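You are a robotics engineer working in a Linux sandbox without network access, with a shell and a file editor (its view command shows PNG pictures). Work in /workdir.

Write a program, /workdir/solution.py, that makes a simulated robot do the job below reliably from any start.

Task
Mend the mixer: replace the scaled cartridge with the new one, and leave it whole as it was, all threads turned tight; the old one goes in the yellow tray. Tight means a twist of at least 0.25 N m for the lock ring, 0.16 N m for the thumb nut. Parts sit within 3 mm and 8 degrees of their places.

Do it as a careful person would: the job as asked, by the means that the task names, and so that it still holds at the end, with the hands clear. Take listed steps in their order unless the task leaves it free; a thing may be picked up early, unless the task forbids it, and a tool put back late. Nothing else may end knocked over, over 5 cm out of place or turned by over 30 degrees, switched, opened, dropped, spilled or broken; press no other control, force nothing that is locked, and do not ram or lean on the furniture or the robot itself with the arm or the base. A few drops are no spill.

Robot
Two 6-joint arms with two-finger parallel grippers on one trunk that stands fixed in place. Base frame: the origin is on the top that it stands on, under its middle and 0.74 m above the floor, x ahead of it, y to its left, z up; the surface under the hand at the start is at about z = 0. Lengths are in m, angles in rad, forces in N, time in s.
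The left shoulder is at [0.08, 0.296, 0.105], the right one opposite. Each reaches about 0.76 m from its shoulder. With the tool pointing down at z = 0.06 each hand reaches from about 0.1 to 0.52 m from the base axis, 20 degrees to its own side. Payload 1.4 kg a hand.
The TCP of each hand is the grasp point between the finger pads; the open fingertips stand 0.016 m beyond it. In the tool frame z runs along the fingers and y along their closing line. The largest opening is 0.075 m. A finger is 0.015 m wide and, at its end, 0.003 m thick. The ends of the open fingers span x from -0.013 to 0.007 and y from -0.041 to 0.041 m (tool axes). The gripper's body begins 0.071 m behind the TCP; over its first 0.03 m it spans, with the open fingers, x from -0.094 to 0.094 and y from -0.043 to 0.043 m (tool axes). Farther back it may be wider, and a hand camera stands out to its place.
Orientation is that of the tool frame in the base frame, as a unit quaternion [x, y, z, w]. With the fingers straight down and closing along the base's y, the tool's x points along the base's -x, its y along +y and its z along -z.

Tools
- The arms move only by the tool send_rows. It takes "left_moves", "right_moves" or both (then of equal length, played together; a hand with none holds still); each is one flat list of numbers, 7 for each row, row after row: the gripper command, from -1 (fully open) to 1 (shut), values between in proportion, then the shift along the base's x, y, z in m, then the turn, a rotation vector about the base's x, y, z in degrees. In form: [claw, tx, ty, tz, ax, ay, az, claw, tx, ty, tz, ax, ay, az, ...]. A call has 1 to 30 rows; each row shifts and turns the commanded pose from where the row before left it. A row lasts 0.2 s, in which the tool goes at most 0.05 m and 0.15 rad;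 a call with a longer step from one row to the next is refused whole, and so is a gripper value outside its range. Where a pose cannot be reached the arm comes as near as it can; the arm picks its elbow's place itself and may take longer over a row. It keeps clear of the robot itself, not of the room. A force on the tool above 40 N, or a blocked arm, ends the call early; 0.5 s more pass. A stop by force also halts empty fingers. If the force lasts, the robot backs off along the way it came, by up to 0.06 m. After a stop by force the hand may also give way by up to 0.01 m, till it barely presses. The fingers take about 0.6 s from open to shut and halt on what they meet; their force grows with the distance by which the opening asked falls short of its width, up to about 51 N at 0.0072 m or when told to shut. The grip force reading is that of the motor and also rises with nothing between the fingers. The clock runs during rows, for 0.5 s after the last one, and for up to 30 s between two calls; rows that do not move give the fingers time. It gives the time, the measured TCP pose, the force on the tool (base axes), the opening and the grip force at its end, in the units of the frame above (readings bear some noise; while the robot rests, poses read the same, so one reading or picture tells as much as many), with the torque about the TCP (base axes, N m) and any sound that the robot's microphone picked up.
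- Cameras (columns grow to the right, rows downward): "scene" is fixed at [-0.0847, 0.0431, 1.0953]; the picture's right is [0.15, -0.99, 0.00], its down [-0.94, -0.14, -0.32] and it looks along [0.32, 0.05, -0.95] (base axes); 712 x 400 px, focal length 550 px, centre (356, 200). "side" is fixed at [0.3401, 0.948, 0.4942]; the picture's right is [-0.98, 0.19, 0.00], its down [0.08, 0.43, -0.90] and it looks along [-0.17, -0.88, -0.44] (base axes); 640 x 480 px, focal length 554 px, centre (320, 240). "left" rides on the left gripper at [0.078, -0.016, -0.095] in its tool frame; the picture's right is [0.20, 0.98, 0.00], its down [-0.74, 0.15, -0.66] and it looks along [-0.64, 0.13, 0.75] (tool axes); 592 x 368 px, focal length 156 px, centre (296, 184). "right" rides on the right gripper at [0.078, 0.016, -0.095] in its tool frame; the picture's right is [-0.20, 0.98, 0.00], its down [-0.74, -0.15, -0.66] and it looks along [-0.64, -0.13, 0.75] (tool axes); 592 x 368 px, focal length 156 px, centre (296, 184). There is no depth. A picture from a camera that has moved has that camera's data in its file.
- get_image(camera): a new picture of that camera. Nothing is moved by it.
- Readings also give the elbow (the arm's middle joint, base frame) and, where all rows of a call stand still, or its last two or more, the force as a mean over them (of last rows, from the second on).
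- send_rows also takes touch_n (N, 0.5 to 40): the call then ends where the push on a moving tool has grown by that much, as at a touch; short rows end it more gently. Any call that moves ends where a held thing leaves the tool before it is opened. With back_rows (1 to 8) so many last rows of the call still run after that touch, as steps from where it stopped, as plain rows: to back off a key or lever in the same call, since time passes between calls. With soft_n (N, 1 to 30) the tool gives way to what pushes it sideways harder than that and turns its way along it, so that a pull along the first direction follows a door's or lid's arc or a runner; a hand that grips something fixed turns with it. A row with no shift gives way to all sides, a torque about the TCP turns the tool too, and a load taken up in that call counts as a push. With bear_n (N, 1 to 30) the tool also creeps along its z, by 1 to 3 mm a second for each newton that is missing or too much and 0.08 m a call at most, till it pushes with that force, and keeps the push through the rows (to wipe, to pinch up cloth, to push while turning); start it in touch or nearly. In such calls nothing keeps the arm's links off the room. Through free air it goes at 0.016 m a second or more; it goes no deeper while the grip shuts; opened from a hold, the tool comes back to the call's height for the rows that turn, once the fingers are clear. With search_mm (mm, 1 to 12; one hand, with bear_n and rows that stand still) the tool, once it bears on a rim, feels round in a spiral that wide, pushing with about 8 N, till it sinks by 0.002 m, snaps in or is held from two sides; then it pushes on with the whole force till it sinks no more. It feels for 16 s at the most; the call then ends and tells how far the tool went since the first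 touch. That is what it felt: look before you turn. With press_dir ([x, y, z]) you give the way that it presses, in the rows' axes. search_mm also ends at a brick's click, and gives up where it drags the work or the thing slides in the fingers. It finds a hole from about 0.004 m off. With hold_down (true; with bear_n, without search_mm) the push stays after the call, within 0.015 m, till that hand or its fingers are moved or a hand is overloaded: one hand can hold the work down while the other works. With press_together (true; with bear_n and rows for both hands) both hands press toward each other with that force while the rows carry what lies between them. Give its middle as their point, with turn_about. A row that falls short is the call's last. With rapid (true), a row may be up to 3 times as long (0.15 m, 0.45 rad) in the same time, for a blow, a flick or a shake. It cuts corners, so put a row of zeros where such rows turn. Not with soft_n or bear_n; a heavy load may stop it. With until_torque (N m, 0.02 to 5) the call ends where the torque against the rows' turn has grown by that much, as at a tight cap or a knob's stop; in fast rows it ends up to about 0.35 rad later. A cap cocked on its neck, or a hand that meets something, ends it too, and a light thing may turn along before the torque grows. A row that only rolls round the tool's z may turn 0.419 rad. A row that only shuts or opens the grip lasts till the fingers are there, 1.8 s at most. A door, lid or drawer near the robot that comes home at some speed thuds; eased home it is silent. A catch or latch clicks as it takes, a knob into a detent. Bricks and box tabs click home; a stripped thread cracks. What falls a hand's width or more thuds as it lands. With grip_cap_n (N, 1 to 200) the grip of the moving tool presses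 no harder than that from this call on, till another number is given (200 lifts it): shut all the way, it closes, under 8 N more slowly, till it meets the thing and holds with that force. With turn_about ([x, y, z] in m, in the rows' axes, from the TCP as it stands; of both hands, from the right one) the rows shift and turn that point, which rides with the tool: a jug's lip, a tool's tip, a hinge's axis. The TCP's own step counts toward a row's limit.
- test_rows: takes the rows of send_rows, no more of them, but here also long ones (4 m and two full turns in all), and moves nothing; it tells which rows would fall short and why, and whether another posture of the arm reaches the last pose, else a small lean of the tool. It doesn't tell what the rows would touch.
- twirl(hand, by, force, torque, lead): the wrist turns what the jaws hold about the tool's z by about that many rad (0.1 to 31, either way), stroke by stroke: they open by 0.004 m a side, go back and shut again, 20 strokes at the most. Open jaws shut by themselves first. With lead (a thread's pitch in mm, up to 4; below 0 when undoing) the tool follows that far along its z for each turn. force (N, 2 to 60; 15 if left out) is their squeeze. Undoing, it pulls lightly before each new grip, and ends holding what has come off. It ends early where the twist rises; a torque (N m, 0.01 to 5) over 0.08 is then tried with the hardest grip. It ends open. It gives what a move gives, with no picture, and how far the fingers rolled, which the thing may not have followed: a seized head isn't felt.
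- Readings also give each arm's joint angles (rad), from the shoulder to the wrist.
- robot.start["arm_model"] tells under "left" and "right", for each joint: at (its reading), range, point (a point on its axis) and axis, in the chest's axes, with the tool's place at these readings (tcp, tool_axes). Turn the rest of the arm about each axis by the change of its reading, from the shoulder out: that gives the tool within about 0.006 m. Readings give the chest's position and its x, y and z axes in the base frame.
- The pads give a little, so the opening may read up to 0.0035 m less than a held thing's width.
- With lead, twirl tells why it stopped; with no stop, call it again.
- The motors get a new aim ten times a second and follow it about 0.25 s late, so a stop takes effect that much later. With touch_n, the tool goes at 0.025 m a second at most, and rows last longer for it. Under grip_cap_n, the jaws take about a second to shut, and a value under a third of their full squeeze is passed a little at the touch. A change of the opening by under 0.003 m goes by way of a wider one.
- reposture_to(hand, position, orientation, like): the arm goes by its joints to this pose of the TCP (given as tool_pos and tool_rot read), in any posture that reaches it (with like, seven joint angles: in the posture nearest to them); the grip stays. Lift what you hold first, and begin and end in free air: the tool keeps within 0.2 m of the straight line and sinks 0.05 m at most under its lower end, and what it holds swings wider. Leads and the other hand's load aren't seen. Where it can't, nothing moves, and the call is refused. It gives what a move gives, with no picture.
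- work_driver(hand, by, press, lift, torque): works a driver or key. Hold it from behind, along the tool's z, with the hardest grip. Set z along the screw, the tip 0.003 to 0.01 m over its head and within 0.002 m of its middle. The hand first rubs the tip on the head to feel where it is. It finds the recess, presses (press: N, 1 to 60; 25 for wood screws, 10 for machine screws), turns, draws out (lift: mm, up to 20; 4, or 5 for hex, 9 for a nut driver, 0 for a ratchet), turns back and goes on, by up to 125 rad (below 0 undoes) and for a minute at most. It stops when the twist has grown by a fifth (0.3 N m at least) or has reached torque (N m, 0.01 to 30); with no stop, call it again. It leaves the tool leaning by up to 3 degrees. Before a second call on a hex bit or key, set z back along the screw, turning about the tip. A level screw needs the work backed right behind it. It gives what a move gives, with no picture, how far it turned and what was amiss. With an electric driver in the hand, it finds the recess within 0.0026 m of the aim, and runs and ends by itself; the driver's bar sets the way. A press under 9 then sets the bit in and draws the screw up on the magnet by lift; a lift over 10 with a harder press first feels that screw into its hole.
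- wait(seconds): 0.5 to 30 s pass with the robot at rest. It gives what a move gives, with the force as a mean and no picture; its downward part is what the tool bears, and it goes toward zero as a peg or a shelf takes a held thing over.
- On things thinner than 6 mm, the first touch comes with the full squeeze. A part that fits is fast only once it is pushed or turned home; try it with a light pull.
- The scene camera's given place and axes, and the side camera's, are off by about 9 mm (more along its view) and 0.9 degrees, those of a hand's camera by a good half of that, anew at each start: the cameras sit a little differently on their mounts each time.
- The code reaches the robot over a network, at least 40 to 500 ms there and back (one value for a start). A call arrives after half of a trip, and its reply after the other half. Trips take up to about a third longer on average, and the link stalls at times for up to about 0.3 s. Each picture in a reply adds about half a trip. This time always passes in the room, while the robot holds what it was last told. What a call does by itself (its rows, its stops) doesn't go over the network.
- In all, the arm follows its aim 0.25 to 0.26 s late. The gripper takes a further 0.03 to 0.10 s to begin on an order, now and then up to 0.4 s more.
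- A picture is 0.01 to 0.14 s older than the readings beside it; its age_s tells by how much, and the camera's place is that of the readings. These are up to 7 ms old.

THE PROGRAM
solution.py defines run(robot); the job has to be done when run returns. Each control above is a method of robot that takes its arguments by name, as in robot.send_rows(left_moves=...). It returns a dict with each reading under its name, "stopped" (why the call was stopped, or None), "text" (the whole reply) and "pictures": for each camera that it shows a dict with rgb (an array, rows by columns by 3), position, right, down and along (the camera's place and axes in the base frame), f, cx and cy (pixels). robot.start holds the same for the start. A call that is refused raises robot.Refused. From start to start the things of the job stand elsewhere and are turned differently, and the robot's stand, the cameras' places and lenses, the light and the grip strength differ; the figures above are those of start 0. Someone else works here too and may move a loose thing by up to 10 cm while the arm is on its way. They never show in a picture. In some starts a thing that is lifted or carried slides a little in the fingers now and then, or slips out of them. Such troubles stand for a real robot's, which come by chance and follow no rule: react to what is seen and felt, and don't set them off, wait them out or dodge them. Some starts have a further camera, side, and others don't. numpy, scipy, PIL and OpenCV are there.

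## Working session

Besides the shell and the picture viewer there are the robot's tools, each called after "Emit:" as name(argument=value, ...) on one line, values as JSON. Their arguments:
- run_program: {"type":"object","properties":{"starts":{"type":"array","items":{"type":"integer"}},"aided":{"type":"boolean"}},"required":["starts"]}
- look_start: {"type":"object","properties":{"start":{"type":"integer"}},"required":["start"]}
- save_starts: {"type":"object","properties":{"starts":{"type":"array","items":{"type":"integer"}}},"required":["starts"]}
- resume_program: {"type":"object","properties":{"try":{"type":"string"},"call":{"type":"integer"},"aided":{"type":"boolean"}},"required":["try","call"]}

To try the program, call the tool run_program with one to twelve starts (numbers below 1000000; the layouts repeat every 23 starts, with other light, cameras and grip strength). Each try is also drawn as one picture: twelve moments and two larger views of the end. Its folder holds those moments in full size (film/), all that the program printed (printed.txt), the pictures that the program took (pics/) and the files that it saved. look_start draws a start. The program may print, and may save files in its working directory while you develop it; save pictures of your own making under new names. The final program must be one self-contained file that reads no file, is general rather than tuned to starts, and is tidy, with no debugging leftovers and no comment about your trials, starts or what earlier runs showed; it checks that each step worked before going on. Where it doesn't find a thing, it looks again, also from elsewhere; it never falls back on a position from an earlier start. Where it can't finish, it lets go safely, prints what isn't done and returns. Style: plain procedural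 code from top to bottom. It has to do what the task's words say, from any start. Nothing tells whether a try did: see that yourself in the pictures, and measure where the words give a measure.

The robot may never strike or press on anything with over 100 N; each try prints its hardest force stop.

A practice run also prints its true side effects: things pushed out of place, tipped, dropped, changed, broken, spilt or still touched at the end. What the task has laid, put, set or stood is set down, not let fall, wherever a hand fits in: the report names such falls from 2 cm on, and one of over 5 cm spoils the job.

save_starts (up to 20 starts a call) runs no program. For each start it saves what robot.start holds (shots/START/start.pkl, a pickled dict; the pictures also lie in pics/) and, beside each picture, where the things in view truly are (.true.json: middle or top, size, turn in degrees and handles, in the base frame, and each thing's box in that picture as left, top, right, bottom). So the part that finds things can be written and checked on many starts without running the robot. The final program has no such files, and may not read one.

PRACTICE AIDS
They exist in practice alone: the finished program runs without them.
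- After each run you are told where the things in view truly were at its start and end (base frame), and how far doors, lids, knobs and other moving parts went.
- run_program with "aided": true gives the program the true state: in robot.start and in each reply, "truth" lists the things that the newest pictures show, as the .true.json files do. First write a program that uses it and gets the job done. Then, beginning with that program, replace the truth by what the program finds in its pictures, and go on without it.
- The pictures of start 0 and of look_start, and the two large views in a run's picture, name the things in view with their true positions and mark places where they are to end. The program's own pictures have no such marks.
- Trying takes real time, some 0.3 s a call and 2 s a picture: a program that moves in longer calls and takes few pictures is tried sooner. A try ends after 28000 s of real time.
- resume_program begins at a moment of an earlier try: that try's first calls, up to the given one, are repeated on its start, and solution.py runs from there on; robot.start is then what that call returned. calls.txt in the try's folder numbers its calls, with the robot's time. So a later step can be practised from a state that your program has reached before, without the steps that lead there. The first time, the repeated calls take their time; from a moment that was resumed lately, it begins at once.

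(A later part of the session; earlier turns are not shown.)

```bash
cd /workdir && ls && wc -l src/*.py dev/*.py tools/*.py && cat mk.sh && cat src/1_arm.py
```

```text
b.sh
dev
mk.sh
pics
runs
shots
solution.py
src
src_v26
start0
tools
v
   347 src/1_arm.py
   360 src/2_see.py
   283 src/3_find.py
   492 src/4_job.py
    22 dev/an.py
    90 dev/base.py
    86 dev/base_old.py
    16 dev/e1.py
    25 dev/e10.py
    26 dev/e11.py
    33 dev/e12.py
    25 dev/e13.py
    30 dev/e14.py
    15 dev/e15.py
    16 dev/e2.py
    11 dev/e3.py
    15 dev/e4.py
    15 dev/e5.py
    15 dev/e6.py
    13 dev/e7.py
    17 dev/e8.py
    27 dev/e9.py
    18 dev/jo.py
    32 dev/km.py
   110 dev/loc.py
    56 dev/loc_old.py
    65 dev/mock.py
    15 dev/plate1.py
    47 dev/plate2.py
    25 dev/plate3.py
    41 dev/plate4.py
    24 dev/plate5.py
   114 dev/spy.py
    16 dev/tips1.py
    29 dev/tips2.py
    45 dev/x1.py
    72 dev/x2.py
    52 tools/L.py
    26 tools/V.py
     6 tools/ana.py
    11 tools/crop.py
    13 tools/drops.py
    11 tools/jd.py
    26 tools/kin.py
    14 tools/lay.py
    14 tools/mont.py
    23 tools/old.py
    11 tools/poses27.py
    76 tools/vis.py
  2971 total
#!/bin/bash
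cd /workdir
if [ "$1" = final ]; then cat src/*.py > solution.py; else cat src/*.py dev/spy.py $2 > solution.py; fi
python3 -c "import ast;ast.parse(open('solution.py').read())" && wc -l solution.py
python3 -m pyflakes solution.py 2>/dev/null
"""Replace the cartridge of a mixer tap, using the left arm and its camera.

The arm is soft and its readings are off, so its errors are estimated from the outline of the
mixer's base plate, its friction is learnt as it moves, and every contact is made by pressing
gently until the hand stops sinking. Lengths are in m, angles in rad.
"""
from contextlib import suppress
from types import SimpleNamespace

import cv2
import numpy as np
from scipy.ndimage import gaussian_filter1d
from scipy.optimize import least_squares
from scipy.spatial.transform import Rotation

deg = np.radians
UP = np.array([0., 0., 1.])
JOINTS = [0, 1, 3, 4, 5, 6]          # the entries of a joint reading that are real joints
FINGERTIP = np.array([0., 0., .014])  # from the TCP; "the hand" always means this point
FULL_OPENING = .075
FULL_GRIP = 200
LEAN = deg(13)                       # the wrist reaches above the mixer only with the tool leaning
STRAIGHTEST = .55                    # the elbow's reading at the longest reach that is used
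TRAVEL_HEIGHT = .19
TRAVEL_RADIUS = .26

# What is estimated: offsets of joints 2 to 6, tilt of the arm's foot (2), its height, the mixer's
# x, y and turn, and the play of each joint at the moment of the newest picture.
LASTING = 11
ESTIMATE_START = np.r_[.008, .008, -.04, 0, 0, 0, -.022, -.002, np.zeros(9)]
ESTIMATE_SPREAD = np.r_[.012, .012, .03, .02, .06, .008, .01, .004, .015, .015, .1,
                        .003, .001, .001, .002, .002, .002]

now = SimpleNamespace()              # everything known about the arm and the work


class Stuck(Exception):
    """A step cannot be done."""


class Mishap(Stuck):
    """A step went wrong in a way that allows another try."""


# ---------------------------------------------------------------- geometry

def turn(vector):
    return Rotation.from_rotvec(vector).as_matrix()


def turn_vector(matrix):
    return Rotation.from_matrix(matrix).as_rotvec()


def spin(yaw):
    return turn(UP * yaw)


def tool_axes(yaw, lean=LEAN):
    """Fingers down, leaning outward along the heading `yaw` and closing across it."""
    return spin(yaw) @ turn([0, -lean, 0]) @ np.diag([-1., 1., -1.])


def heading(axes):
    return np.arctan2(-axes[0, 1], axes[1, 1])


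def wrap(angle):
    return (angle + np.pi) % (2 * np.pi) - np.pi


def at_height(point, z):
    return np.array([point[0], point[1], z])


def around_arm(radius, azimuth, z):
    return now.foot + [radius * np.cos(azimuth), radius * np.sin(azimuth), z]


def azimuth_of(point):
    return np.arctan2(point[1] - now.foot[1], point[0] - now.foot[0])


def apart(a, b):
    return np.hypot(a[0] - b[0], a[1] - b[1])


def nearest_rotation(matrix):
    u, _, vt = np.linalg.svd(np.array(matrix, float))
    return u @ vt


# ---------------------------------------------------------------- kinematics

def read_model(start):
    model, chest = start["arm_model"]["left"], np.array(start["chest position"])
    axes = np.array(model["axis"])[JOINTS]
    now.joint_axes = axes / np.linalg.norm(axes, axis=1, keepdims=True)
    now.joint_points = np.array(model["point"])[JOINTS] + chest
    now.home = np.array(model["at"])[JOINTS]
    now.home_pose = np.array(model["tcp"]) + chest, nearest_rotation(model["tool_axes"]).T
    now.limits = np.array(model["range"])[JOINTS].T
    now.foot = at_height(now.joint_points[0], 0)


def forward(q):
    """Position, axes and Jacobian of the TCP as the robot itself reckons them."""
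    rotation, shift, axes, points = np.eye(3), np.zeros(3), [], []
    for axis, point, step in zip(now.joint_axes, now.joint_points,
                                 turn(now.joint_axes * (q - now.home)[:, None])):
        axes.append(rotation @ axis)
        points.append(rotation @ point + shift)
        rotation = rotation @ step
        shift = points[-1] - rotation @ point
    tcp = rotation @ now.home_pose[0] + shift
    jacobian = np.hstack([np.cross(axes, tcp - np.array(points)), axes]).T
    return tcp, rotation @ now.home_pose[1], jacobian


def inverse(position, axes, q):
    q = np.array(q, float)
    for _ in range(60):
        p, r, jacobian = forward(q)
        error = np.r_[position - p, turn_vector(axes @ r.T)]
        if np.abs(error).max() < 1e-6:
            break
        step = np.linalg.solve(jacobian.T @ jacobian + 1e-6 * np.eye(6), jacobian.T @ error)
        q += step * min(1, .4 / np.abs(step).max())
    q[5] = wrap(q[5])
    return q


def arm_errors(estimate):
    return np.r_[0, estimate[:5]] + estimate[LASTING:], turn([estimate[5], estimate[6], 0]), UP * estimate[7]


def hand(q=None, estimate=None):
    """Where the fingertips truly are, and the tool's axes."""
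    offsets, tilt, rise = arm_errors(now.estimate if estimate is None else estimate)
    p, r, _ = forward((now.q if q is None else q) + offsets)
    return tilt @ (p + r @ FINGERTIP - now.foot) + now.foot + rise, tilt @ r


def joints_for(position, axes, q=None):
    """Joint readings that put the hand there. Where the arm cannot, the tool leans outward more."""
    if q is None:
        q = now.home + np.r_[azimuth_of(now.home_pose[0]) - azimuth_of(position), np.zeros(5)]
    offsets, tilt, rise = arm_errors(now.estimate)
    position, axes, q = tilt.T @ (position - now.foot - rise) + now.foot, tilt.T @ axes, q + offsets
    across = spin(azimuth_of(position))[:, 1]
    for _ in range(25):
        found = inverse(position - axes @ FINGERTIP, axes, q)
        if found[2] < STRAIGHTEST or np.linalg.norm(forward(found)[0] + axes @ FINGERTIP - position) > 1e-4:
            more = .04
        else:
            q, more = found, .55 * (found[3] - offsets[3] - (now.limits[1, 3] - .05))
        if more < 5e-5:
            break
        axes = turn(-more * across) @ axes
    return q - offsets


def reachable(position, axes):
    q = joints_for(position, axes)
    p, r = hand(q)
    return (np.all(q > now.limits[0] + .02) and np.all(q < now.limits[1] - .02)
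            and np.linalg.norm(p - position) < .001 and np.linalg.norm(turn_vector(r @ axes.T)) < deg(1))


# ---------------------------------------------------------------- motion

def note_reading(reply):
    now.reading = reply
    now.q = inverse(np.array(reply["left_tool_pos"]), Rotation.from_quat(reply["left_tool_rot"]).as_matrix(),
                    np.array(reply["left_joint angles"])[JOINTS])


def opening():
    return now.reading["left_gripper_width"]


def twist():
    return now.reading["left_ft_torque"][2]


def reposture(side, position, axes, **options):
    note_reading(now.robot.reposture_to(hand=side, position=[float(v) for v in position],
                                        orientation=Rotation.from_matrix(axes).as_quat().tolist(), **options))


def check_hold():
    """Notice from the opening that the held part has slid far down the fingers, or out of them."""
    if now.held and opening() < now.held.width - .004:
        part, (p, r) = now.held.part, hand()
        if opening() > .002:
            now.held.width = opening()
            now.held.position -= r.T @ UP * (top(part.form.solid) - part.form.grip[2])
            raise Mishap(f"the {part.name} slid in the fingers")
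        now.held, part.place = None, (at_height(p, 0), spin(heading(r)))
        raise Mishap(f"the {part.name} slipped out of the fingers")


def send(rows, **options):
    """Play rows. True if all of them were played."""
    for first in range(0, len(rows), 30):
        note_reading(now.robot.send_rows(left_moves=np.ravel(rows[first:first + 30]).tolist(),
                                         grip_cap_n=now.squeeze, **options))
        now.heard += now.reading["text"]
        if now.reading["stopped"] or "out of reach" in now.reading["text"]:
            now.aim = now.q
            return False
    return True


def leading(goal, start, lead):
    """A joint stops short of its aim by its friction, so the aim has to lead it by that much."""
    return np.where(np.abs(goal - start) > 7e-4, np.sign(goal - start) * now.friction, lead)


def within_limits(q, margin=.006):
    return np.clip(q, now.limits[0] + margin, now.limits[1] - margin)


def settle(q):
    """Go to joint readings close by. This sets the aim absolutely, whereas rows only shift it."""
    before = now.q
    lead = leading(q, before, np.clip(now.aim - before, -.7 * now.friction, .7 * now.friction))
    aim = within_limits(q + lead, .03)
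    try:
        reposture("left", *forward(aim)[:2], like=np.insert(aim, 2, 0).tolist())
    except now.robot.Refused:
        return follow([q])
    now.aim = now.q if now.reading["stopped"] else aim
    short = np.clip((aim - now.q) * np.sign(lead) - now.friction, -.005, .005)
    now.friction += .1 * short * ((now.q - before) * np.sign(lead) > .003)
    check_hold()
    return not now.reading["stopped"]


def follow(path):
    """Go through joint readings; a plain number in the path is an opening for the fingers."""
    rows, aim, at = [], now.aim, now.q
    lead = aim - at
    for item in path:
        if np.isscalar(item):
            rows += [[now.claw] + [0] * 6] * bool(rows)
            now.claw = float(np.clip(1 - 2 * item / FULL_OPENING, -1, 1))
            rows.append([now.claw] + [0] * 6)
            continue
        lead, at = leading(item, at, lead), np.where(np.abs(item - at) > 7e-4, item, at)
        goal = within_limits(at + lead)
        (p0, r0, _), (p1, r1, _) = forward(aim), forward(goal)
        shift, rotation = p1 - p0, turn_vector(r1 @ r0.T)
        count = int(max(np.linalg.norm(shift) / .049, np.linalg.norm(rotation) / .149)) + 1
        rows += [[now.claw, *shift / count, *np.degrees(rotation) / count]] * count
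        aim = goal
    now.aim = aim
    done = send(rows + [[now.claw] + [0] * 6])
    check_hold()
    return done


def through(poses, q=None):
    path = [now.q if q is None else q]
    for position, axes in poses:
        path.append(joints_for(position, axes, path[-1]))
    return path[1:]


def straight(position, axes, step):
    p, r = hand()
    rotation = turn_vector(axes @ r.T)
    count = int(max(np.linalg.norm(position - p) / step, np.linalg.norm(rotation) / .1)) + 1
    return through((p + (position - p) * t, turn(rotation * t) @ r) for t in np.arange(1, count + 1) / count)


def arc(position, first, last):
    """The hand's path for turning about the upright through `position` between two headings."""
    count = int(abs(last - first) / .125) + 1
    return through((position, tool_axes(yaw)) for yaw in np.linspace(first, last, count + 1)[1:])


def sweep(first, last):
    """An even path between two joint readings."""
    count = int(np.linalg.norm(last - first) / .125) + 1
    return list(np.linspace(first, last, count + 1)[1:])


def go(position, axes, step=.02):
    return follow(straight(position, axes, step))


def nudge(position, axes):
    return settle(joints_for(position, axes, now.q))


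def grip(width, squeeze=FULL_GRIP):
    now.squeeze = squeeze
    follow([width])


def rise(height=TRAVEL_HEIGHT):
    p, r = hand()
    if p[2] < height - .01 and not go(at_height(p, height), r, .012):
        raise Stuck("the hand is caught")


def travel(position, axes):
    """Go over everything on the table to a pose, coming down to it from above."""
    now.estimate[LASTING:] = 0
    for _ in range(2):
        rise()
        above = at_height(position, max(TRAVEL_HEIGHT, position[2]))
        stops = [now.q, joints_for(above, axes)]
        azimuths = azimuth_of(hand()[0]), azimuth_of(position)
        if max(azimuths) > 0 and min(azimuths) < deg(55) and abs(azimuths[1] - azimuths[0]) > deg(25):
            inner = sorted(np.clip(deg([0, 50]), min(azimuths), max(azimuths)), key=lambda a: abs(a - azimuths[0]))
            stops[1:1] = [joints_for(around_arm(TRAVEL_RADIUS, a, above[2]), tool_axes(a)) for a in inner]
        path = [q for first, last in zip(stops, stops[1:]) for q in sweep(first, last)]
        heights = np.linspace(above[2], position[2], int((above[2] - position[2]) / .025) + 2)[1:]
        if follow(path + through(((at_height(position, z), axes) for z in heights), stops[-1])):
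            return nudge(position, axes)
        relax()
    raise Stuck("the arm cannot get to " + str(np.round(position, 2)))


def swivel(position, axes):
    """Turn the wrist at the present height, the way that it can turn, then sink to a pose."""
    last = joints_for(at_height(position, max(position[2], hand()[0][2])), axes)
    follow(sweep(now.q, last) + through([(position, axes)], last))


def press_down(position, axes, lowest=-.02, push=.0065):
    """Sink along the upright through `position` until something stops the hand, which then presses
    with about 1 N for each mm of `push`. False if nothing did above the height `lowest`."""
    while hand()[0][2] > lowest:
        before = hand()[0][2]
        go(at_height(position, before - push), axes, .005)
        if before - hand()[0][2] < .002:
            return True
    return False


def relax():
    """Stay in place and stop pressing."""
    now.aim = now.q
    settle(now.q)
```

```bash
cd /workdir && cat src/2_see.py
```

```text
# ---------------------------------------------------------------- shapes
# A shape is a list of convex pieces, each given by points on it.

def lathe(*profile, count=40):
    a = np.arange(count) * 2 * np.pi / count
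    return np.vstack([np.c_[r * np.cos(a), r * np.sin(a), np.full(count, z)] for r, z in profile])


def box(xs, ys, zs, rounding=0):
    corners = np.array([[x, y, z] for x in np.add(xs, [rounding, -rounding])
                        for y in np.add(ys, [rounding, -rounding]) for z in np.add(zs, [rounding, -rounding])])
    if not rounding:
        return corners
    ball = lathe(*[(np.cos(e), np.sin(e)) for e in np.linspace(-np.pi / 2, np.pi / 2, 13)], count=16)
    return (corners[:, None] + rounding * ball).reshape(-1, 3)


def placed(shape, position, axes):
    return [piece @ axes.T + position for piece in shape]


def top(shape):
    return np.vstack(shape)[:, 2].max()


def fingers(width):
    """Both fingers in the hand's frame."""
    levels = [box((-.0048, .0071), (-.0001, .0027), (-.001, -.001)),
              box((-.0274, .0068), (.0006, .0075), (-.027, -.027)),
              box((-.0545, .007), (.0027, .0197), (-.057, -.057))]
    return [(np.vstack(levels[k:k + 2]) + [0, width / 2, 0]) * [1, side, 1] for side in (1, -1) for k in (0, 1)]


PALM = box((-.058, .04), (-.094, .094), (-.13, -.078))
CAMERA_PLACE = np.array([.078, -.016, -.1091])
CAMERA_AXES = turn(deg([-34.335, -27.945, 74.696]))
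TRUNK = [lathe((.06, 0), (.06, .02), count=12), lathe((.025, 0), (.025, 1), count=12)]

# The mixer, from the foot of its axis, with the spout along -x.
PLATE = box((-.0498, .0552), (-.085, .085), (.0008, .0228), .0074)
ON_PLATE = [lathe((.030, .018), (.028, .093), (.022, .104)), box((-.1, 0), (-.014, .014), (.05, .082)),
            box((-.013, .013), (-.108, -.088), (0, .004)), box((-.013, .013), (.088, .108), (0, .004))]

# Its parts, each from the foot of its own axis.
BARREL = lathe((.0173, 0), (.0173, .035))
LUG = box((-.02, -.016), (-.002, .002), (.028, .035))
NECK = [lathe((.0129, .035), (.0129, .0403)), lathe((.0097, .04), (.0097, .0563))]
SPINDLE = [box((-.0044, .0044), (-.0044, .0044), (.0563, .0678)), lathe((.0026, .06), (.0026, .0843), count=16)]
CARTRIDGE = [BARREL, LUG] + NECK + SPINDLE
RING_SHAPE = [lathe((.0239, 0), (.0239, .0146), (.0226, .016))]
COLLAR_SHAPE = [lathe((.0147, 0), (.0147, .009))]
DOME_SHAPE = [lathe((.0265, 0), (.0265, .0185), (.0195, .033))]
HANDLE_SHAPE = [lathe((.016, 0), (.016, .02)), box((-.08, 0), (-.011, .011), (.013, .02))]
DOTS = [lathe((.0029, .02), count=16) + [-.0682, side, 0] for side in (-.004, .004)]
NUT_SHAPE = [lathe((.0125, 0), (.0125, .016))]
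TRAY = [box((-.065, .065), (-.05, .05), (.007, .025))]
DROOP = deg(4)                       # of the handle without its nut


def form(solid, faces, grip, width, gap, tilt=0, slope=0, signs=(), mark=None, keyed=False):
    """One way for a part to rest, tipped over by `tilt` degrees about its y axis.

    faces: outlines that pictures show well, with their colours; signs: details that tell this form from
    the others; grip: where the fingertips go; width: what they then read; gap: how far they open for it."""
    axes = turn([0, deg(tilt), 0])
    lift = -UP * (np.vstack(solid) @ axes.T)[:, 2].min()
    faces, signs = ([(placed(shape, lift, axes), colour) for shape, colour in group] for group in (faces, signs))
    oblong = tilt == 90 or solid is HANDLE_SHAPE
    return SimpleNamespace(solid=placed(solid, lift, axes), faces=faces, signs=signs, mark=mark or faces[0][1],
                           grip=axes @ grip + lift, width=width, gap=gap, tilt=deg(tilt), slope=deg(slope),
                           oblong=oblong, keyed=keyed or oblong)


def describe(name, seat, entry, forms, thread=None):
    """seat: the part's height in the mixer; entry: the height at which it must be well centred."""
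    return SimpleNamespace(name=name, seat=seat, entry=entry, forms=forms, thread=thread)


def hole(radius, z):
    return [([lathe((radius, z), count=20)], "hole")]


OLD, NEW = (describe(name, .070, .110, [
    form(CARTRIDGE, [(CARTRIDGE, "any"), (SPINDLE, "yellow")], (0, 0, .046), .0187, .04, mark=mark, keyed=True),
    form([BARREL] + NECK + SPINDLE, [([BARREL] + NECK + SPINDLE, "any")], (.004, 0, .022), .035, .06, 90, mark=mark)])
    for name, mark in (("old cartridge", "tan"), ("new cartridge", "blue")))
RING = describe("lock ring", .093, .119, [
    form(RING_SHAPE, [(RING_SHAPE, "yellow")], (0, 0, .006), .047, .07, signs=hole(.0125, .016)),
    form(RING_SHAPE, [(RING_SHAPE, "yellow")], (0, 0, .009), .047, .07, 180, signs=hole(.0125, .014)),
    form(RING_SHAPE, [(RING_SHAPE, "yellow")], (.004, 0, .008), .047, .07, 90)],
    SimpleNamespace(angle=deg(1080), length=.005, swing=deg(80), clutch=22, snug=.14, tight=.42))
COLLAR = describe("limit collar", .112, .131, [
    form(COLLAR_SHAPE, [(COLLAR_SHAPE, "reddish")], (0, 0, .003), .0285, .05, mark="red"),
    form(COLLAR_SHAPE, [(COLLAR_SHAPE, "reddish")], (.004, 0, .0045), .0285, .05, 90, mark="red")])
DOME = describe("cover dome", .092, .116, [
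    form(DOME_SHAPE, [([lathe((.0193, .033))], "chrome")], (0, 0, .006), .0525, .075, signs=hole(.0105, .033)),
    form(DOME_SHAPE, [([lathe((.0263, 0))], "chrome")], (0, 0, .012), .0525, .075, 180)])
HANDLE = describe("handle", .126, .162, [
    form(HANDLE_SHAPE, [([lathe((.0162, .0197)), box((-.0787, 0), (-.0104, .0104), (.017, .019))], "chrome"),
                        (DOTS[:1], "blue"), (DOTS[1:], "red")], (-.028, 0, .009), .0215, .045, slope=11,
         signs=[(DOTS[:1], "blue"), (DOTS[1:], "red")]),
    form(HANDLE_SHAPE, [([lathe((.016, 0)), box((-.0787, -.012), (-.0104, .0104), (.013, .014))], "chrome")],
         (-.055, 0, .018), .0215, .045, 180)])
NUT = describe("thumb nut", .146, .162, [
    form(NUT_SHAPE, [([lathe((.0122, .0137), (.0107, .016))], "chrome")], (0, 0, .006), .024, .045),
    form(NUT_SHAPE, [([lathe((.0122, 0))], "chrome")], (0, 0, .009), .024, .045, 180, signs=hole(.0027, 0)),
    form(NUT_SHAPE, [([box((-.0085, -.0075), (-.0095, .0095), (0, .0155))], "chrome")], (.004, 0, .008), .024, .045, 90)],
    SimpleNamespace(angle=deg(1400), length=.004, swing=deg(55), clutch=28, snug=.1, tight=.3))
PARTS = [OLD, NEW, RING, COLLAR, DOME, HANDLE, NUT]


def mixer(estimate=None):
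    x, y, yaw = (now.estimate if estimate is None else estimate)[8:LASTING]
    return np.array([x, y, 0]), spin(yaw)


def on_plate(estimate=None):
    fitted = [piece + UP * part.seat for part in now.fitted for piece in part.form.solid]
    return placed(ON_PLATE + fitted, *mixer(estimate))


def in_hand():
    """All that rides on the hand, in its frame."""
    held = placed(now.held.part.form.solid, now.held.position, now.held.axes) if now.held else []
    return fingers(opening()) + [PALM] + held


# ---------------------------------------------------------------- colours
# Pictures are divided by the table's colour, which takes out exposure and colour cast.

def hues(rgb):
    r, g, b = np.moveaxis(np.log(np.maximum(rgb, 0) + .1), -1, 0)
    return r - g, b - g, rgb[..., 1]


def balanced(rgb):
    rgb = np.asarray(rgb, np.float32)
    small = cv2.blur(rgb, (5, 5))[::4, ::4].reshape(-1, 3)
    greenness = small[:, 1] / (small[:, 0] + 15)
    table = np.median(small[greenness >= np.percentile(greenness, 85)], axis=0)
    table = np.median(small[coloured(small / table, "table")], axis=0)
    return rgb / table


def coloured(rgb, colour):
    red, blue, light = hues(rgb)
    if colour == "table":
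        return (np.abs(red) < .13) & (np.abs(blue) < .2)
    if colour == "any":
        return ~coloured(rgb, "table")
    if colour == "white":
        return (red > .1) & (red < .5) & (blue > .03) & (blue < .45) & (light > 1.15)
    if colour == "dark":
        return (red > .05) & (light < .85)
    if colour == "hole":
        return (light < .9) | coloured(rgb, "table")
    if colour == "tan":
        return (red > .2) & (blue < .1)
    if colour == "chrome":
        return (red > .13) & (red < .7) & (blue > -.35)
    if colour == "reddish":
        return red > .13
    if colour == "red":
        return (red > .65) & (red + blue > .35)
    if colour == "blue":
        return (blue > .4) & (blue - red > .4)
    return (blue < -.4) & (red > .1) & (red + blue < .35)


def edge_strength(slope, colour):
    """How strongly a change of the channels speaks for leaving the colour."""
    if colour in ("any", "chrome", "reddish", "red"):
        return np.linalg.norm(slope, axis=-1)
    return slope @ {"white": [-.5, 0, -.5], "dark": [.3, .6, .1], "hole": [.8, .2, 0],
                    "blue": [0, .7, -.7], "yellow": [-.6, 0, .6]}[colour]


# ---------------------------------------------------------------- cameras

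def take_picture():
    picture = now.robot.get_image(camera="left")["pictures"]["left"]
    return SimpleNamespace(rgb=balanced(picture["rgb"]), f=picture["f"],
                           centre=np.array([picture["cx"], picture["cy"]]) - .5)


def view_from(picture, position, axes, hidden, mount=None):
    """A picture with the camera's place for a pose of the hand, and the shapes that block its view."""
    mount = now.mount if mount is None else mount
    return SimpleNamespace(rgb=picture.rgb, f=picture.f, centre=picture.centre,
                           position=position + axes @ (CAMERA_PLACE + mount[:3]),
                           axes=axes @ turn(mount[3:]) @ CAMERA_AXES, hidden=hidden)


def look(hidden=()):
    return view_from(take_picture(), *hand(), placed(in_hand(), *hand()) + list(hidden))


def project(view, points):
    local = (points - view.position) @ view.axes
    return view.f * local[..., :2] / np.maximum(local[..., 2:], 1e-3) + view.centre


def in_front(view, piece):
    """A convex piece without what lies behind the camera."""
    depth = ((piece - view.position) @ view.axes[:, 2:]) - .01
    ahead = depth[:, 0] > 0
    share = depth[ahead, None] / (depth[ahead, None] - depth[~ahead])
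    return np.vstack([piece[ahead], (piece[ahead, None] * (1 - share) + piece[~ahead] * share).reshape(-1, 3)])


def cover(view, shape, margin=0):
    """Mask of the pixels that a shape covers."""
    mask = np.zeros(view.rgb.shape[:2], np.uint8)
    for piece in shape:
        pixels = np.round(project(view, in_front(view, piece)) * 8).astype(np.int32)
        if len(pixels):
            cv2.fillConvexPoly(mask, cv2.convexHull(pixels), 1, shift=3)
    return cv2.dilate(mask, disc(margin))


def sample(image, pixels, method=cv2.INTER_LINEAR):
    pixels = np.atleast_3d(pixels.T).T.astype(np.float32)
    return cv2.remap(image, pixels[..., 0], pixels[..., 1], method)


# ---------------------------------------------------------------- maps of the table

CELL = .002
GRID = np.stack(np.meshgrid(np.arange(-.2, .75, CELL), np.arange(-.4, .95, CELL), [0.], indexing="ij"), -1)[:, :, 0]


def cells(points):
    """The row and column of GRID under points."""
    index = np.round((points - GRID[0, 0])[..., :2] / CELL).astype(int)
    return tuple(np.moveaxis(np.clip(index, 0, np.subtract(GRID.shape[:2], 1)), -1, 0))


def distances(point):
    return np.linalg.norm((GRID - point)[..., :2], axis=2)


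def disc(radius):
    return cv2.getStructuringElement(cv2.MORPH_ELLIPSE, (2 * radius + 1,) * 2)


def from_above(view, colour, z):
    """For each cell of GRID at the height z: 1 if it shows the colour, 0 if not, and 0.5 if it is not seen."""
    mask = (coloured(view.rgb, colour) - .5) * (cover(view, view.hidden, 2) == 0)
    return sample(mask.astype(np.float32), project(view, GRID + UP * z)) + .5


def relief(shape):
    """The height of a shape over each cell of GRID, and -1 beside it."""
    heights = np.full(GRID.shape[:2], -1, np.float32)
    for piece in sorted(shape, key=lambda piece: piece[:, 2].max()):
        corners = np.column_stack(cells(piece)[::-1]).astype(np.int32)
        cv2.fillConvexPoly(heights, cv2.convexHull(corners), float(piece[:, 2].max()))
    return heights


def likeness(own, foreign, shape):
    """For each cell, how well one map is filled under the shape and the other empty around it (up to 1)."""
    half = int(np.abs(np.vstack(shape)[:, :2]).max() / CELL) + 9
    inside = np.uint8(relief(placed(shape, GRID[half, half], np.eye(3)))[:2 * half + 1, :2 * half + 1] > -1)
    around = cv2.dilate(inside, disc(7)) - cv2.dilate(inside, disc(3))
    return cv2.filter2D(own, -1, inside / inside.sum()) - cv2.filter2D(foreign, -1, around / around.sum())


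def peaks(scores, count):
    """The best few (score, place on the table, index of the map) in several maps of scores."""
    best, which = np.max(scores, 0), np.argmax(scores, 0)
    for _ in range(count):
        cell = np.unravel_index(best.argmax(), best.shape)
        yield best[cell], GRID[cell], which[cell]
        cv2.circle(best, (int(cell[1]), int(cell[0])), 10, -9, -1)


# ---------------------------------------------------------------- fitting outlines

def outline(view, shape):
    """Visible spots on a shape's outline: each lies between two of its points and has a normal."""
    height, width = view.rgb.shape[:2]
    pixels = [project(view, piece) for piece in shape]
    hulls = [cv2.convexHull(p.astype(np.float32), returnPoints=False)[:, 0] for p in pixels]
    sides = [np.roll(p[h], -1, 0) - p[h] for p, h in zip(pixels, hulls)]
    lengths = [np.linalg.norm(s, axis=1) + 1e-9 for s in sides]
    normals = [np.c_[s[:, 1], -s[:, 0]] / n[:, None] for s, n in zip(sides, lengths)]
    mask, spots, first = cover(view, view.hidden, 2), [], 0
    for k, hull in enumerate(hulls):
        along = np.r_[0, np.cumsum(lengths[k])]
        marks = np.arange(1e-10, along[-1], max(1.7, along[-1] / 400))
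        side = np.searchsorted(along, marks) - 1
        i, j, n = hull[side], np.roll(hull, -1)[side], normals[k][side]
        blend = ((marks - along[side]) / lengths[k][side])[:, None]
        at = project(view, shape[k][i] * (1 - blend) + shape[k][j] * blend)
        shown = (at > 4).all(1) & (at < [width - 5, height - 5]).all(1)
        shown &= sample(mask, at, cv2.INTER_NEAREST)[0] == 0
        for other in set(range(len(shape))) - {k}:
            reach = (pixels[other][hulls[other]] * normals[other]).sum(1)
            shown &= ((at + n) @ normals[other].T - reach).max(1) > .7
        spots.append([v[shown] for v in (i + first, j + first, blend, n, at)])
        first += len(shape[k])
    return [np.concatenate(column) for column in zip(*spots)]


def match_outline(view, shape, colour, reach):
    """Pair the spots of the outline with edges of the colour up to `reach` pixels from them."""
    i, j, blend, normal, at = outline(view, shape)
    if not len(i):
        return (i, j, blend, normal, at), 0
    steps = np.arange(-reach - 3, reach + 3.01, .25)
    pixels = at[:, None] + steps[:, None] * normal[:, None]
    tangent = np.c_[-normal[:, 1], normal[:, 0]][:, None]
    rgb = sum(sample(view.rgb, pixels + side * tangent, cv2.INTER_CUBIC) for side in (-.7, 0, .7)) / 3
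    fall = edge_strength(4 * gaussian_filter1d(rgb, 2., axis=1, order=1), colour)
    inside = coloured(rgb, colour)
    edge = (fall >= np.roll(fall, 1, 1)) & (fall > np.roll(fall, -1, 1)) & np.roll(inside, 7, 1)
    edge &= np.roll(coloured(rgb, "table") if colour == "white" else ~inside | (colour in ("dark", "hole")), -10, 1)
    strength = (fall * edge)[:, 12:-12]
    best, rows = strength.argmax(1) + 12, np.arange(len(i))
    before, peak, after = fall[rows, best - 1], fall[rows, best], fall[rows, best + 1]
    offset = steps[best] + .125 * (before - after) / np.minimum(before - 2 * peak + after, -1e-6)
    found = strength.max(1) > .035
    return [v[found] for v in (i, j, blend, normal, at + offset[:, None] * normal)], len(i)


def misfit(view, shape, pairs):
    i, j, blend, normal, edge = pairs
    points = np.vstack(shape)
    return ((project(view, points[i] * (1 - blend) + points[j] * blend) - edge) * normal).sum(1)


def share_seen(view, shape, colour):
    """How much of an outline the picture shows where it is expected; one half if it is too small to tell."""
    pairs, visible = match_outline(view, shape, colour, 2)
    return (np.abs(misfit(view, shape, pairs)) < 1.5).sum() / visible if visible > 7 else .5


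def fit_outline(scene, start, covariance, reaches):
    """Adjust the numbers x until shapes fit their pictures; scene(x) lists (view, shape, colour).

    Gives x, its covariance, and the number and share of the visible spots that fit."""
    x, weight = start, np.linalg.inv(np.linalg.cholesky(covariance))
    for reach in reaches:
        matches = [match_outline(*seen, reach) for seen in scene(x)]

        def misfits(x):
            return np.concatenate([misfit(view, shape, m[0]) for (view, shape, _), m in zip(scene(x), matches)])

        def residuals(x):
            r = misfits(x) / (.3 + .15 * reach)
            return np.r_[1.5 * np.sign(r) * np.sqrt(np.log1p(r * r)), weight @ (x - start)]

        result = least_squares(residuals, x, x_scale=.01, ftol=1e-4)
        x = result.x
    count = int((np.abs(misfits(x)) < 1).sum())
    return SimpleNamespace(x=x, covariance=np.linalg.inv(result.jac.T @ result.jac),
                           count=count, share=count / max(sum(m[1] for m in matches), 1))
```

```bash
cd /workdir && cat src/3_find.py
```

```text
# ---------------------------------------------------------------- finding the mixer

def station(azimuth, radius=TRAVEL_RADIUS):
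    """A pose to look at the table from, clear of everything on it."""
    azimuth = np.clip(azimuth, deg(-58), deg(110))
    return around_arm(radius, azimuth, TRAVEL_HEIGHT), tool_axes(azimuth)


def calibrate_camera():
    """Find how the camera sits on the hand from the outlines of the fingers."""
    shots = []
    for width in (.03, FULL_OPENING):
        grip(width)
        shots.append((take_picture(), opening()))
    roots = [box((-.06, .01), (-.07, .07), (-.07, -.047))]
    fit = fit_outline(lambda x: [(view_from(picture, np.zeros(3), np.eye(3), roots, x), fingers(width), "dark")
                                 for picture, width in shots],
                      np.zeros(6), np.diag([.004] * 3 + [.005] * 3) ** 2, (14, 10, 6, 3, 2, 1.5))
    if fit.share > .5:
        now.mount = fit.x
    return fit.share > .5


def locate(picture=None, reaches=(6, 3, 2, 1.5), share=.4):
    """Improve the estimate of the arm's errors and the mixer's place from the outline of its plate."""
    picture, own = picture or take_picture(), in_hand()

    def scene(x):
        pose = hand(estimate=x)
        return [(view_from(picture, *pose, placed(own, *pose) + on_plate(x)), placed([PLATE], *mixer(x)), "white")]

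    covariance = np.diag(ESTIMATE_SPREAD ** 2)
    covariance[:LASTING, :LASTING] = now.covariance[:LASTING, :LASTING]
    fit = fit_outline(scene, np.r_[now.estimate[:LASTING], np.zeros(6)], covariance, reaches)
    good = fit.count > 40 and fit.share > share
    if good:
        now.estimate, now.covariance = fit.x, fit.covariance
    return good


def spot_mixer():
    """Look for the white plate in one picture."""
    view, yaws = look(), deg(np.arange(-40, 41, 5))
    white = from_above(view, "white", PLATE[:, 2].max())
    scores = [likeness(white, white, placed([PLATE], np.zeros(3), spin(yaw))) - (distances(now.foot) > .45)
              for yaw in yaws]
    for score, place, which in peaks(scores, 3):
        now.estimate[8:LASTING] = *place[:2], yaws[which]
        if score > .45 and locate(view, (20, 14, 8, 4, 2, 1.5), .7):
            return True
    return False


def find_mixer():
    for azimuth, radius in ((-28, .2), (-5, .26), (-50, .26), (-15, .17), (25, .22)):
        travel(*station(deg(azimuth), radius))
        if spot_mixer():
            break
    else:
        raise Stuck("the mixer is not to be seen")
    azimuth, seen = azimuth_of(mixer()[0]), 0
    for outward, sideways, roll, lean in ((-.02, 0, 0, 13), (-.04, -.06, 40, 18), (.02, 0, 0, 24),
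                                          (-.07, .12, -40, 18), (-.05, 0, 50, 18), (0, 0, -45, 16)):
        travel(mixer()[0] + spin(azimuth) @ [outward, sideways, .2], tool_axes(azimuth + deg(roll), deg(lean)))
        seen += locate(reaches=(10, 6, 3, 2, 1.5))
    if seen < 3:
        raise Stuck("the mixer's plate is not seen well enough")


def bearing(sightings, marks):
    """The turn about its axis at which a part's blue marks fit the pictures, and how they stand out.

    sightings: (view, the part's position)."""
    yaws = deg(np.arange(-180, 180))
    points = marks @ np.swapaxes(turn(UP * yaws[:, None]), 1, 2)
    score = np.zeros(len(yaws))
    for view, position in sightings:
        pixels = project(view, points + position)
        blue = np.maximum(sample(view.rgb, pixels) @ [0, -1.3, 1], 0).mean(1)
        shown = sample(cover(view, view.hidden, 1), pixels).max(1) == 0
        score += shown * np.maximum(blue - np.maximum(np.roll(blue, 16), np.roll(blue, -16)), 0)
    score = gaussian_filter1d(score, 3, mode="wrap")
    return yaws[score.argmax()], score.max()


# ---------------------------------------------------------------- finding things on the table

def resting(form, position, yaw):
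    """The pose of a part that rests on the table; the handle tips onto its lever."""
    return position + UP * form.solid[0][:, 0].max() * np.sin(form.slope), spin(yaw) @ turn([0, -form.slope, 0])


def fixtures():
    return TRUNK + placed([PLATE[::9]], *mixer()) + on_plate() + [lathe((.08, 0), (.08, .1)) + now.foot]


def loose_things(but=None):
    parts = [piece for part in PARTS if part.place and part is not but for piece in placed(part.form.solid, *part.place)]
    return parts + (placed(TRAY, *now.tray) if now.tray else [])


def fit_form(form, picture, start, covariance):
    """Fit x, y, z, turn and apparent size of a part that rests on the table. None if it is not there."""
    view = view_from(picture, *hand(), placed(in_hand(), *hand()) + on_plate())

    def scene(x, faces=form.faces):
        position, axes = resting(form, x[:3], x[3])
        return [(view, placed(shape, position, axes * (1 + x[4])), colour) for shape, colour in faces]

    fit = fit_outline(scene, start, covariance, (6, 4, 2.5, 1.5))
    fit.form, fit.view = form, view
    fit.score = fit.share + sum(share_seen(*seen) - .5 for seen in scene(fit.x, form.signs))
    return fit if fit.share > .2 and fit.count > 7 else None


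def search(part, form, picture):
    """Look for a part in one picture, best near its last known place. Gives a fit or None."""
    shape = form.faces[0][0][:None if form.oblong else 1]
    view, height = view_from(picture, *hand(), placed(in_hand(), *hand()) + fixtures()), np.vstack(shape)[:, 2].mean()
    own = cv2.morphologyEx(from_above(view, form.mark, height), cv2.MORPH_CLOSE, disc(8))
    foreign = from_above(view, "any", height)
    yaws = deg(np.arange(0, 360, 10)) if form.oblong else [0]
    doubt = 9. * (distances(now.foot) > .65) + .5 * (relief(loose_things(part)) > -1)
    if part.place:
        doubt += distances(part.place[0])
    scores = [likeness(own, foreign, placed(shape, np.zeros(3), spin(yaw))) - doubt for yaw in yaws]
    spread, fits = np.diag([.01, .01, .004, .15 if form.oblong else 1e-4, .015]) ** 2, []
    for score, place, which in peaks(scores, 3):
        fit = score > .25 and fit_form(form, picture, np.r_[place[:2], 0, yaws[which], 0], spread)
        if fit:
            fit.rank = score + fit.share
            fits.append(fit)
    return max(fits, key=lambda fit: fit.rank, default=None)


def track(fit, picture):
    """Improve a fit with a new picture. None if the part is no longer there."""
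    drift = np.diag([.001, .001, .0004, .005 * fit.form.oblong, .003]) ** 2
    return fit_form(fit.form, picture, fit.x, fit.covariance + drift)


def adopt(part, fit):
    part.form, part.place = fit.form, resting(fit.form, fit.x[:3], fit.x[3])


def find(part, forms):
    """Look for a part from where it should be in view, then from all around."""
    first = azimuth_of(part.place[0]) if part.place else deg(-55)
    around = sorted(deg([-55, -20, 20, 60, 100]), key=lambda azimuth: abs(azimuth - first))
    for azimuth, radius in zip([first, first + .4, first - .4] + around, [.25, .2, .26, .2, .26, .2, .26, .2]):
        travel(*station(azimuth, radius))
        picture = take_picture()
        fits = [fit for fit in (search(part, form, picture) for form in forms) if fit and fit.rank > .8]
        if fits:
            return adopt(part, max(fits, key=lambda fit: fit.rank))
    raise Mishap(f"the {part.name} is not to be seen")


def close_views(part, forms):
    """Up to three poses of the hand just over a part, which see it from different sides."""
    position, axes = part.place
    yaw, lean = choose_grip(part)
    middle, lean = position + axes @ part.form.grip, np.clip(lean, LEAN, deg(29))
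    yaw = azimuth_of(middle) + np.clip(wrap(heading(axes) + yaw - azimuth_of(middle)), -deg(45), deg(45))
    turns = [tool_axes(yaw + side, lean) for side in deg([0, -60, 60])]
    heights, point = surroundings(part, .012), at_height(middle, max(top(form.solid) for form in forms) + .022)
    while point[2] < TRAVEL_HEIGHT - .02 and not all(clear(point, r, part.form.gap, heights) for r in turns):
        point[2] += .02
    turns = [r for r in turns if clear(point, r, part.form.gap, heights) and reachable(point, r)]
    return [(point, r) for r in turns or [tool_axes(azimuth_of(middle), max(lean, deg(21)))]]


def inspect(part, forms):
    """Find a part and look at it closely. Gives the fit of the best of these forms, or None if it has gone."""
    find(part, forms)
    fits, scores, views = None, np.zeros(len(forms)), []
    for pose in close_views(part, forms):
        (swivel if fits else travel)(*pose)
        picture = take_picture()
        fits = [track(fits[k], picture) if fits and fits[k] else search(part, form, picture)
                for k, form in enumerate(forms)]
        scores += [fit.score if fit else 0 for fit in fits]
        views += [(fits[0].view, fits[0].x[:3])] if fits[0] else []
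    fit = fits[scores.argmax()]
    if fit and fit.form is NEW.forms[0]:
        for view, position in views:
            view.hidden += placed(NECK + SPINDLE, position, np.eye(3))
        fit.x[3], _ = bearing(views, box((-.0194, -.0184), (-.0008, .0008), (.035, .035)))
        fit.covariance[3, 3] = deg(5) ** 2
    if fit:
        adopt(part, fit)
    return fit


def see_tray():
    """Look for the tray in one picture, and note its place if it is there."""
    yellow, yaws = from_above(look(on_plate()), "yellow", TRAY[0][:, 2].mean()), deg(np.arange(0, 180, 10))
    scores = [likeness(yellow, yellow, placed(TRAY, np.zeros(3), spin(yaw))) - (distances(now.foot) > .72)
              for yaw in yaws]
    score, place, which = next(peaks(scores, 1))
    if score > .45:
        now.tray = place, spin(yaws[which])
    return score > .45


def find_tray():
    for azimuth in deg([-55, -35, -15, 15, 50]):
        travel(*station(azimuth))
        if see_tray():
            return
    raise Stuck("the yellow tray is not to be seen")


def free_spot(footprint):
    """A place on the free side of the arm with room around some points (their x pointing away from the arm)."""
    for azimuth, least in zip(deg([75, 95, 55, 75]), (.035, .035, .035, .015)):
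        travel(*station(azimuth))
        free = cv2.medianBlur(np.uint8(from_above(look(), "table", 0) > .6), 5)
        room = cv2.distanceTransform(free * (relief(fixtures() + loose_things()) < 0), cv2.DIST_L2, 5) * CELL
        options = []
        for radius in np.arange(.22, .37, .02):
            for angle in azimuth + deg(np.arange(-32, 33, 4)):
                spot = around_arm(radius, angle, 0)
                space = min(room[cells(footprint @ spin(angle).T + spot)].min(), .07)
                options.append((space - .02 * abs(radius - .28) - .002 * angle, spot))
        score, spot = max(options, key=lambda option: option[0])
        if score > least:
            return spot
    raise Stuck("there is no free place on the table")


# ---------------------------------------------------------------- choosing a grip

LEANS = [LEAN, deg(21), deg(29), deg(37)]
LEAN_BACK = deg(-24)
UNFIT = 10


def surroundings(part, margin):
    """The height of all that the hand must keep clear of when it goes for a part, grown by a margin."""
    return cv2.dilate(relief(fixtures() + loose_things(part)), disc(round(margin / CELL))) + margin


def clear(position, axes, gap, heights):
    edges = [piece[:8] + (piece[8:] - piece[:8]) * t for piece in fingers(gap) for t in np.linspace(0, 1, 6)]
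    points = np.vstack(edges + [lathe((.1, -.085), (.07, -.085), (.04, -.085), (.1, -.15))]) @ axes.T + position
    return np.all(points[:, 2] > heights[cells(points)])


def lean_for_tray():
    point = now.tray[0] + OLD.forms[0].grip
    return next((lean for lean in LEANS if all(reachable(at_height(point, z), tool_axes(azimuth_of(point), lean))
                                               for z in (point[2], .12))), LEANS[-1])


def awkwardness(part, yaw, lean):
    """How ill a grip, given relative to the part, suits what comes next. UNFIT means that it needs another."""
    if part.form.tilt:
        tips = lean in (LEAN_BACK, LEANS[-1]) and not (part.form.oblong and (yaw == 0) != (lean < 0))
        return 0 if tips else UNFIT
    if part is OLD:
        return 0 if lean >= now.tray_lean else UNFIT
    roll = abs(wrap(heading(mixer()[1]) + yaw - azimuth_of(mixer()[0]))) * part.form.keyed
    return roll ** 2 if lean == LEAN and roll < deg(62) else UNFIT


def choose_grip(part):
    """The heading and lean of the hand relative to a part on the table."""
    form, (position, axes) = part.form, part.place
    point, costs = position + axes @ form.grip, {}
    wide, narrow = surroundings(part, .01), surroundings(part, .004)
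    for lean in LEANS + [LEAN_BACK] * bool(form.tilt):
        for yaw in deg([0, 180] if form.oblong else np.arange(-180, 180, 10)):
            r = axes @ tool_axes(yaw, lean)
            cramped = 0 if clear(point, r, form.gap, wide) else 3 if clear(point, r, form.gap, narrow) else 30
            roll = wrap(heading(r) - azimuth_of(point))
            costs[yaw, lean] = roll ** 2 + 2 * abs(lean) + awkwardness(part, yaw, lean) + cramped
    for option in sorted(costs, key=costs.get):
        if reachable(point, axes @ tool_axes(*option)):
            return option
    raise Stuck(f"the {part.name} is out of reach")
```

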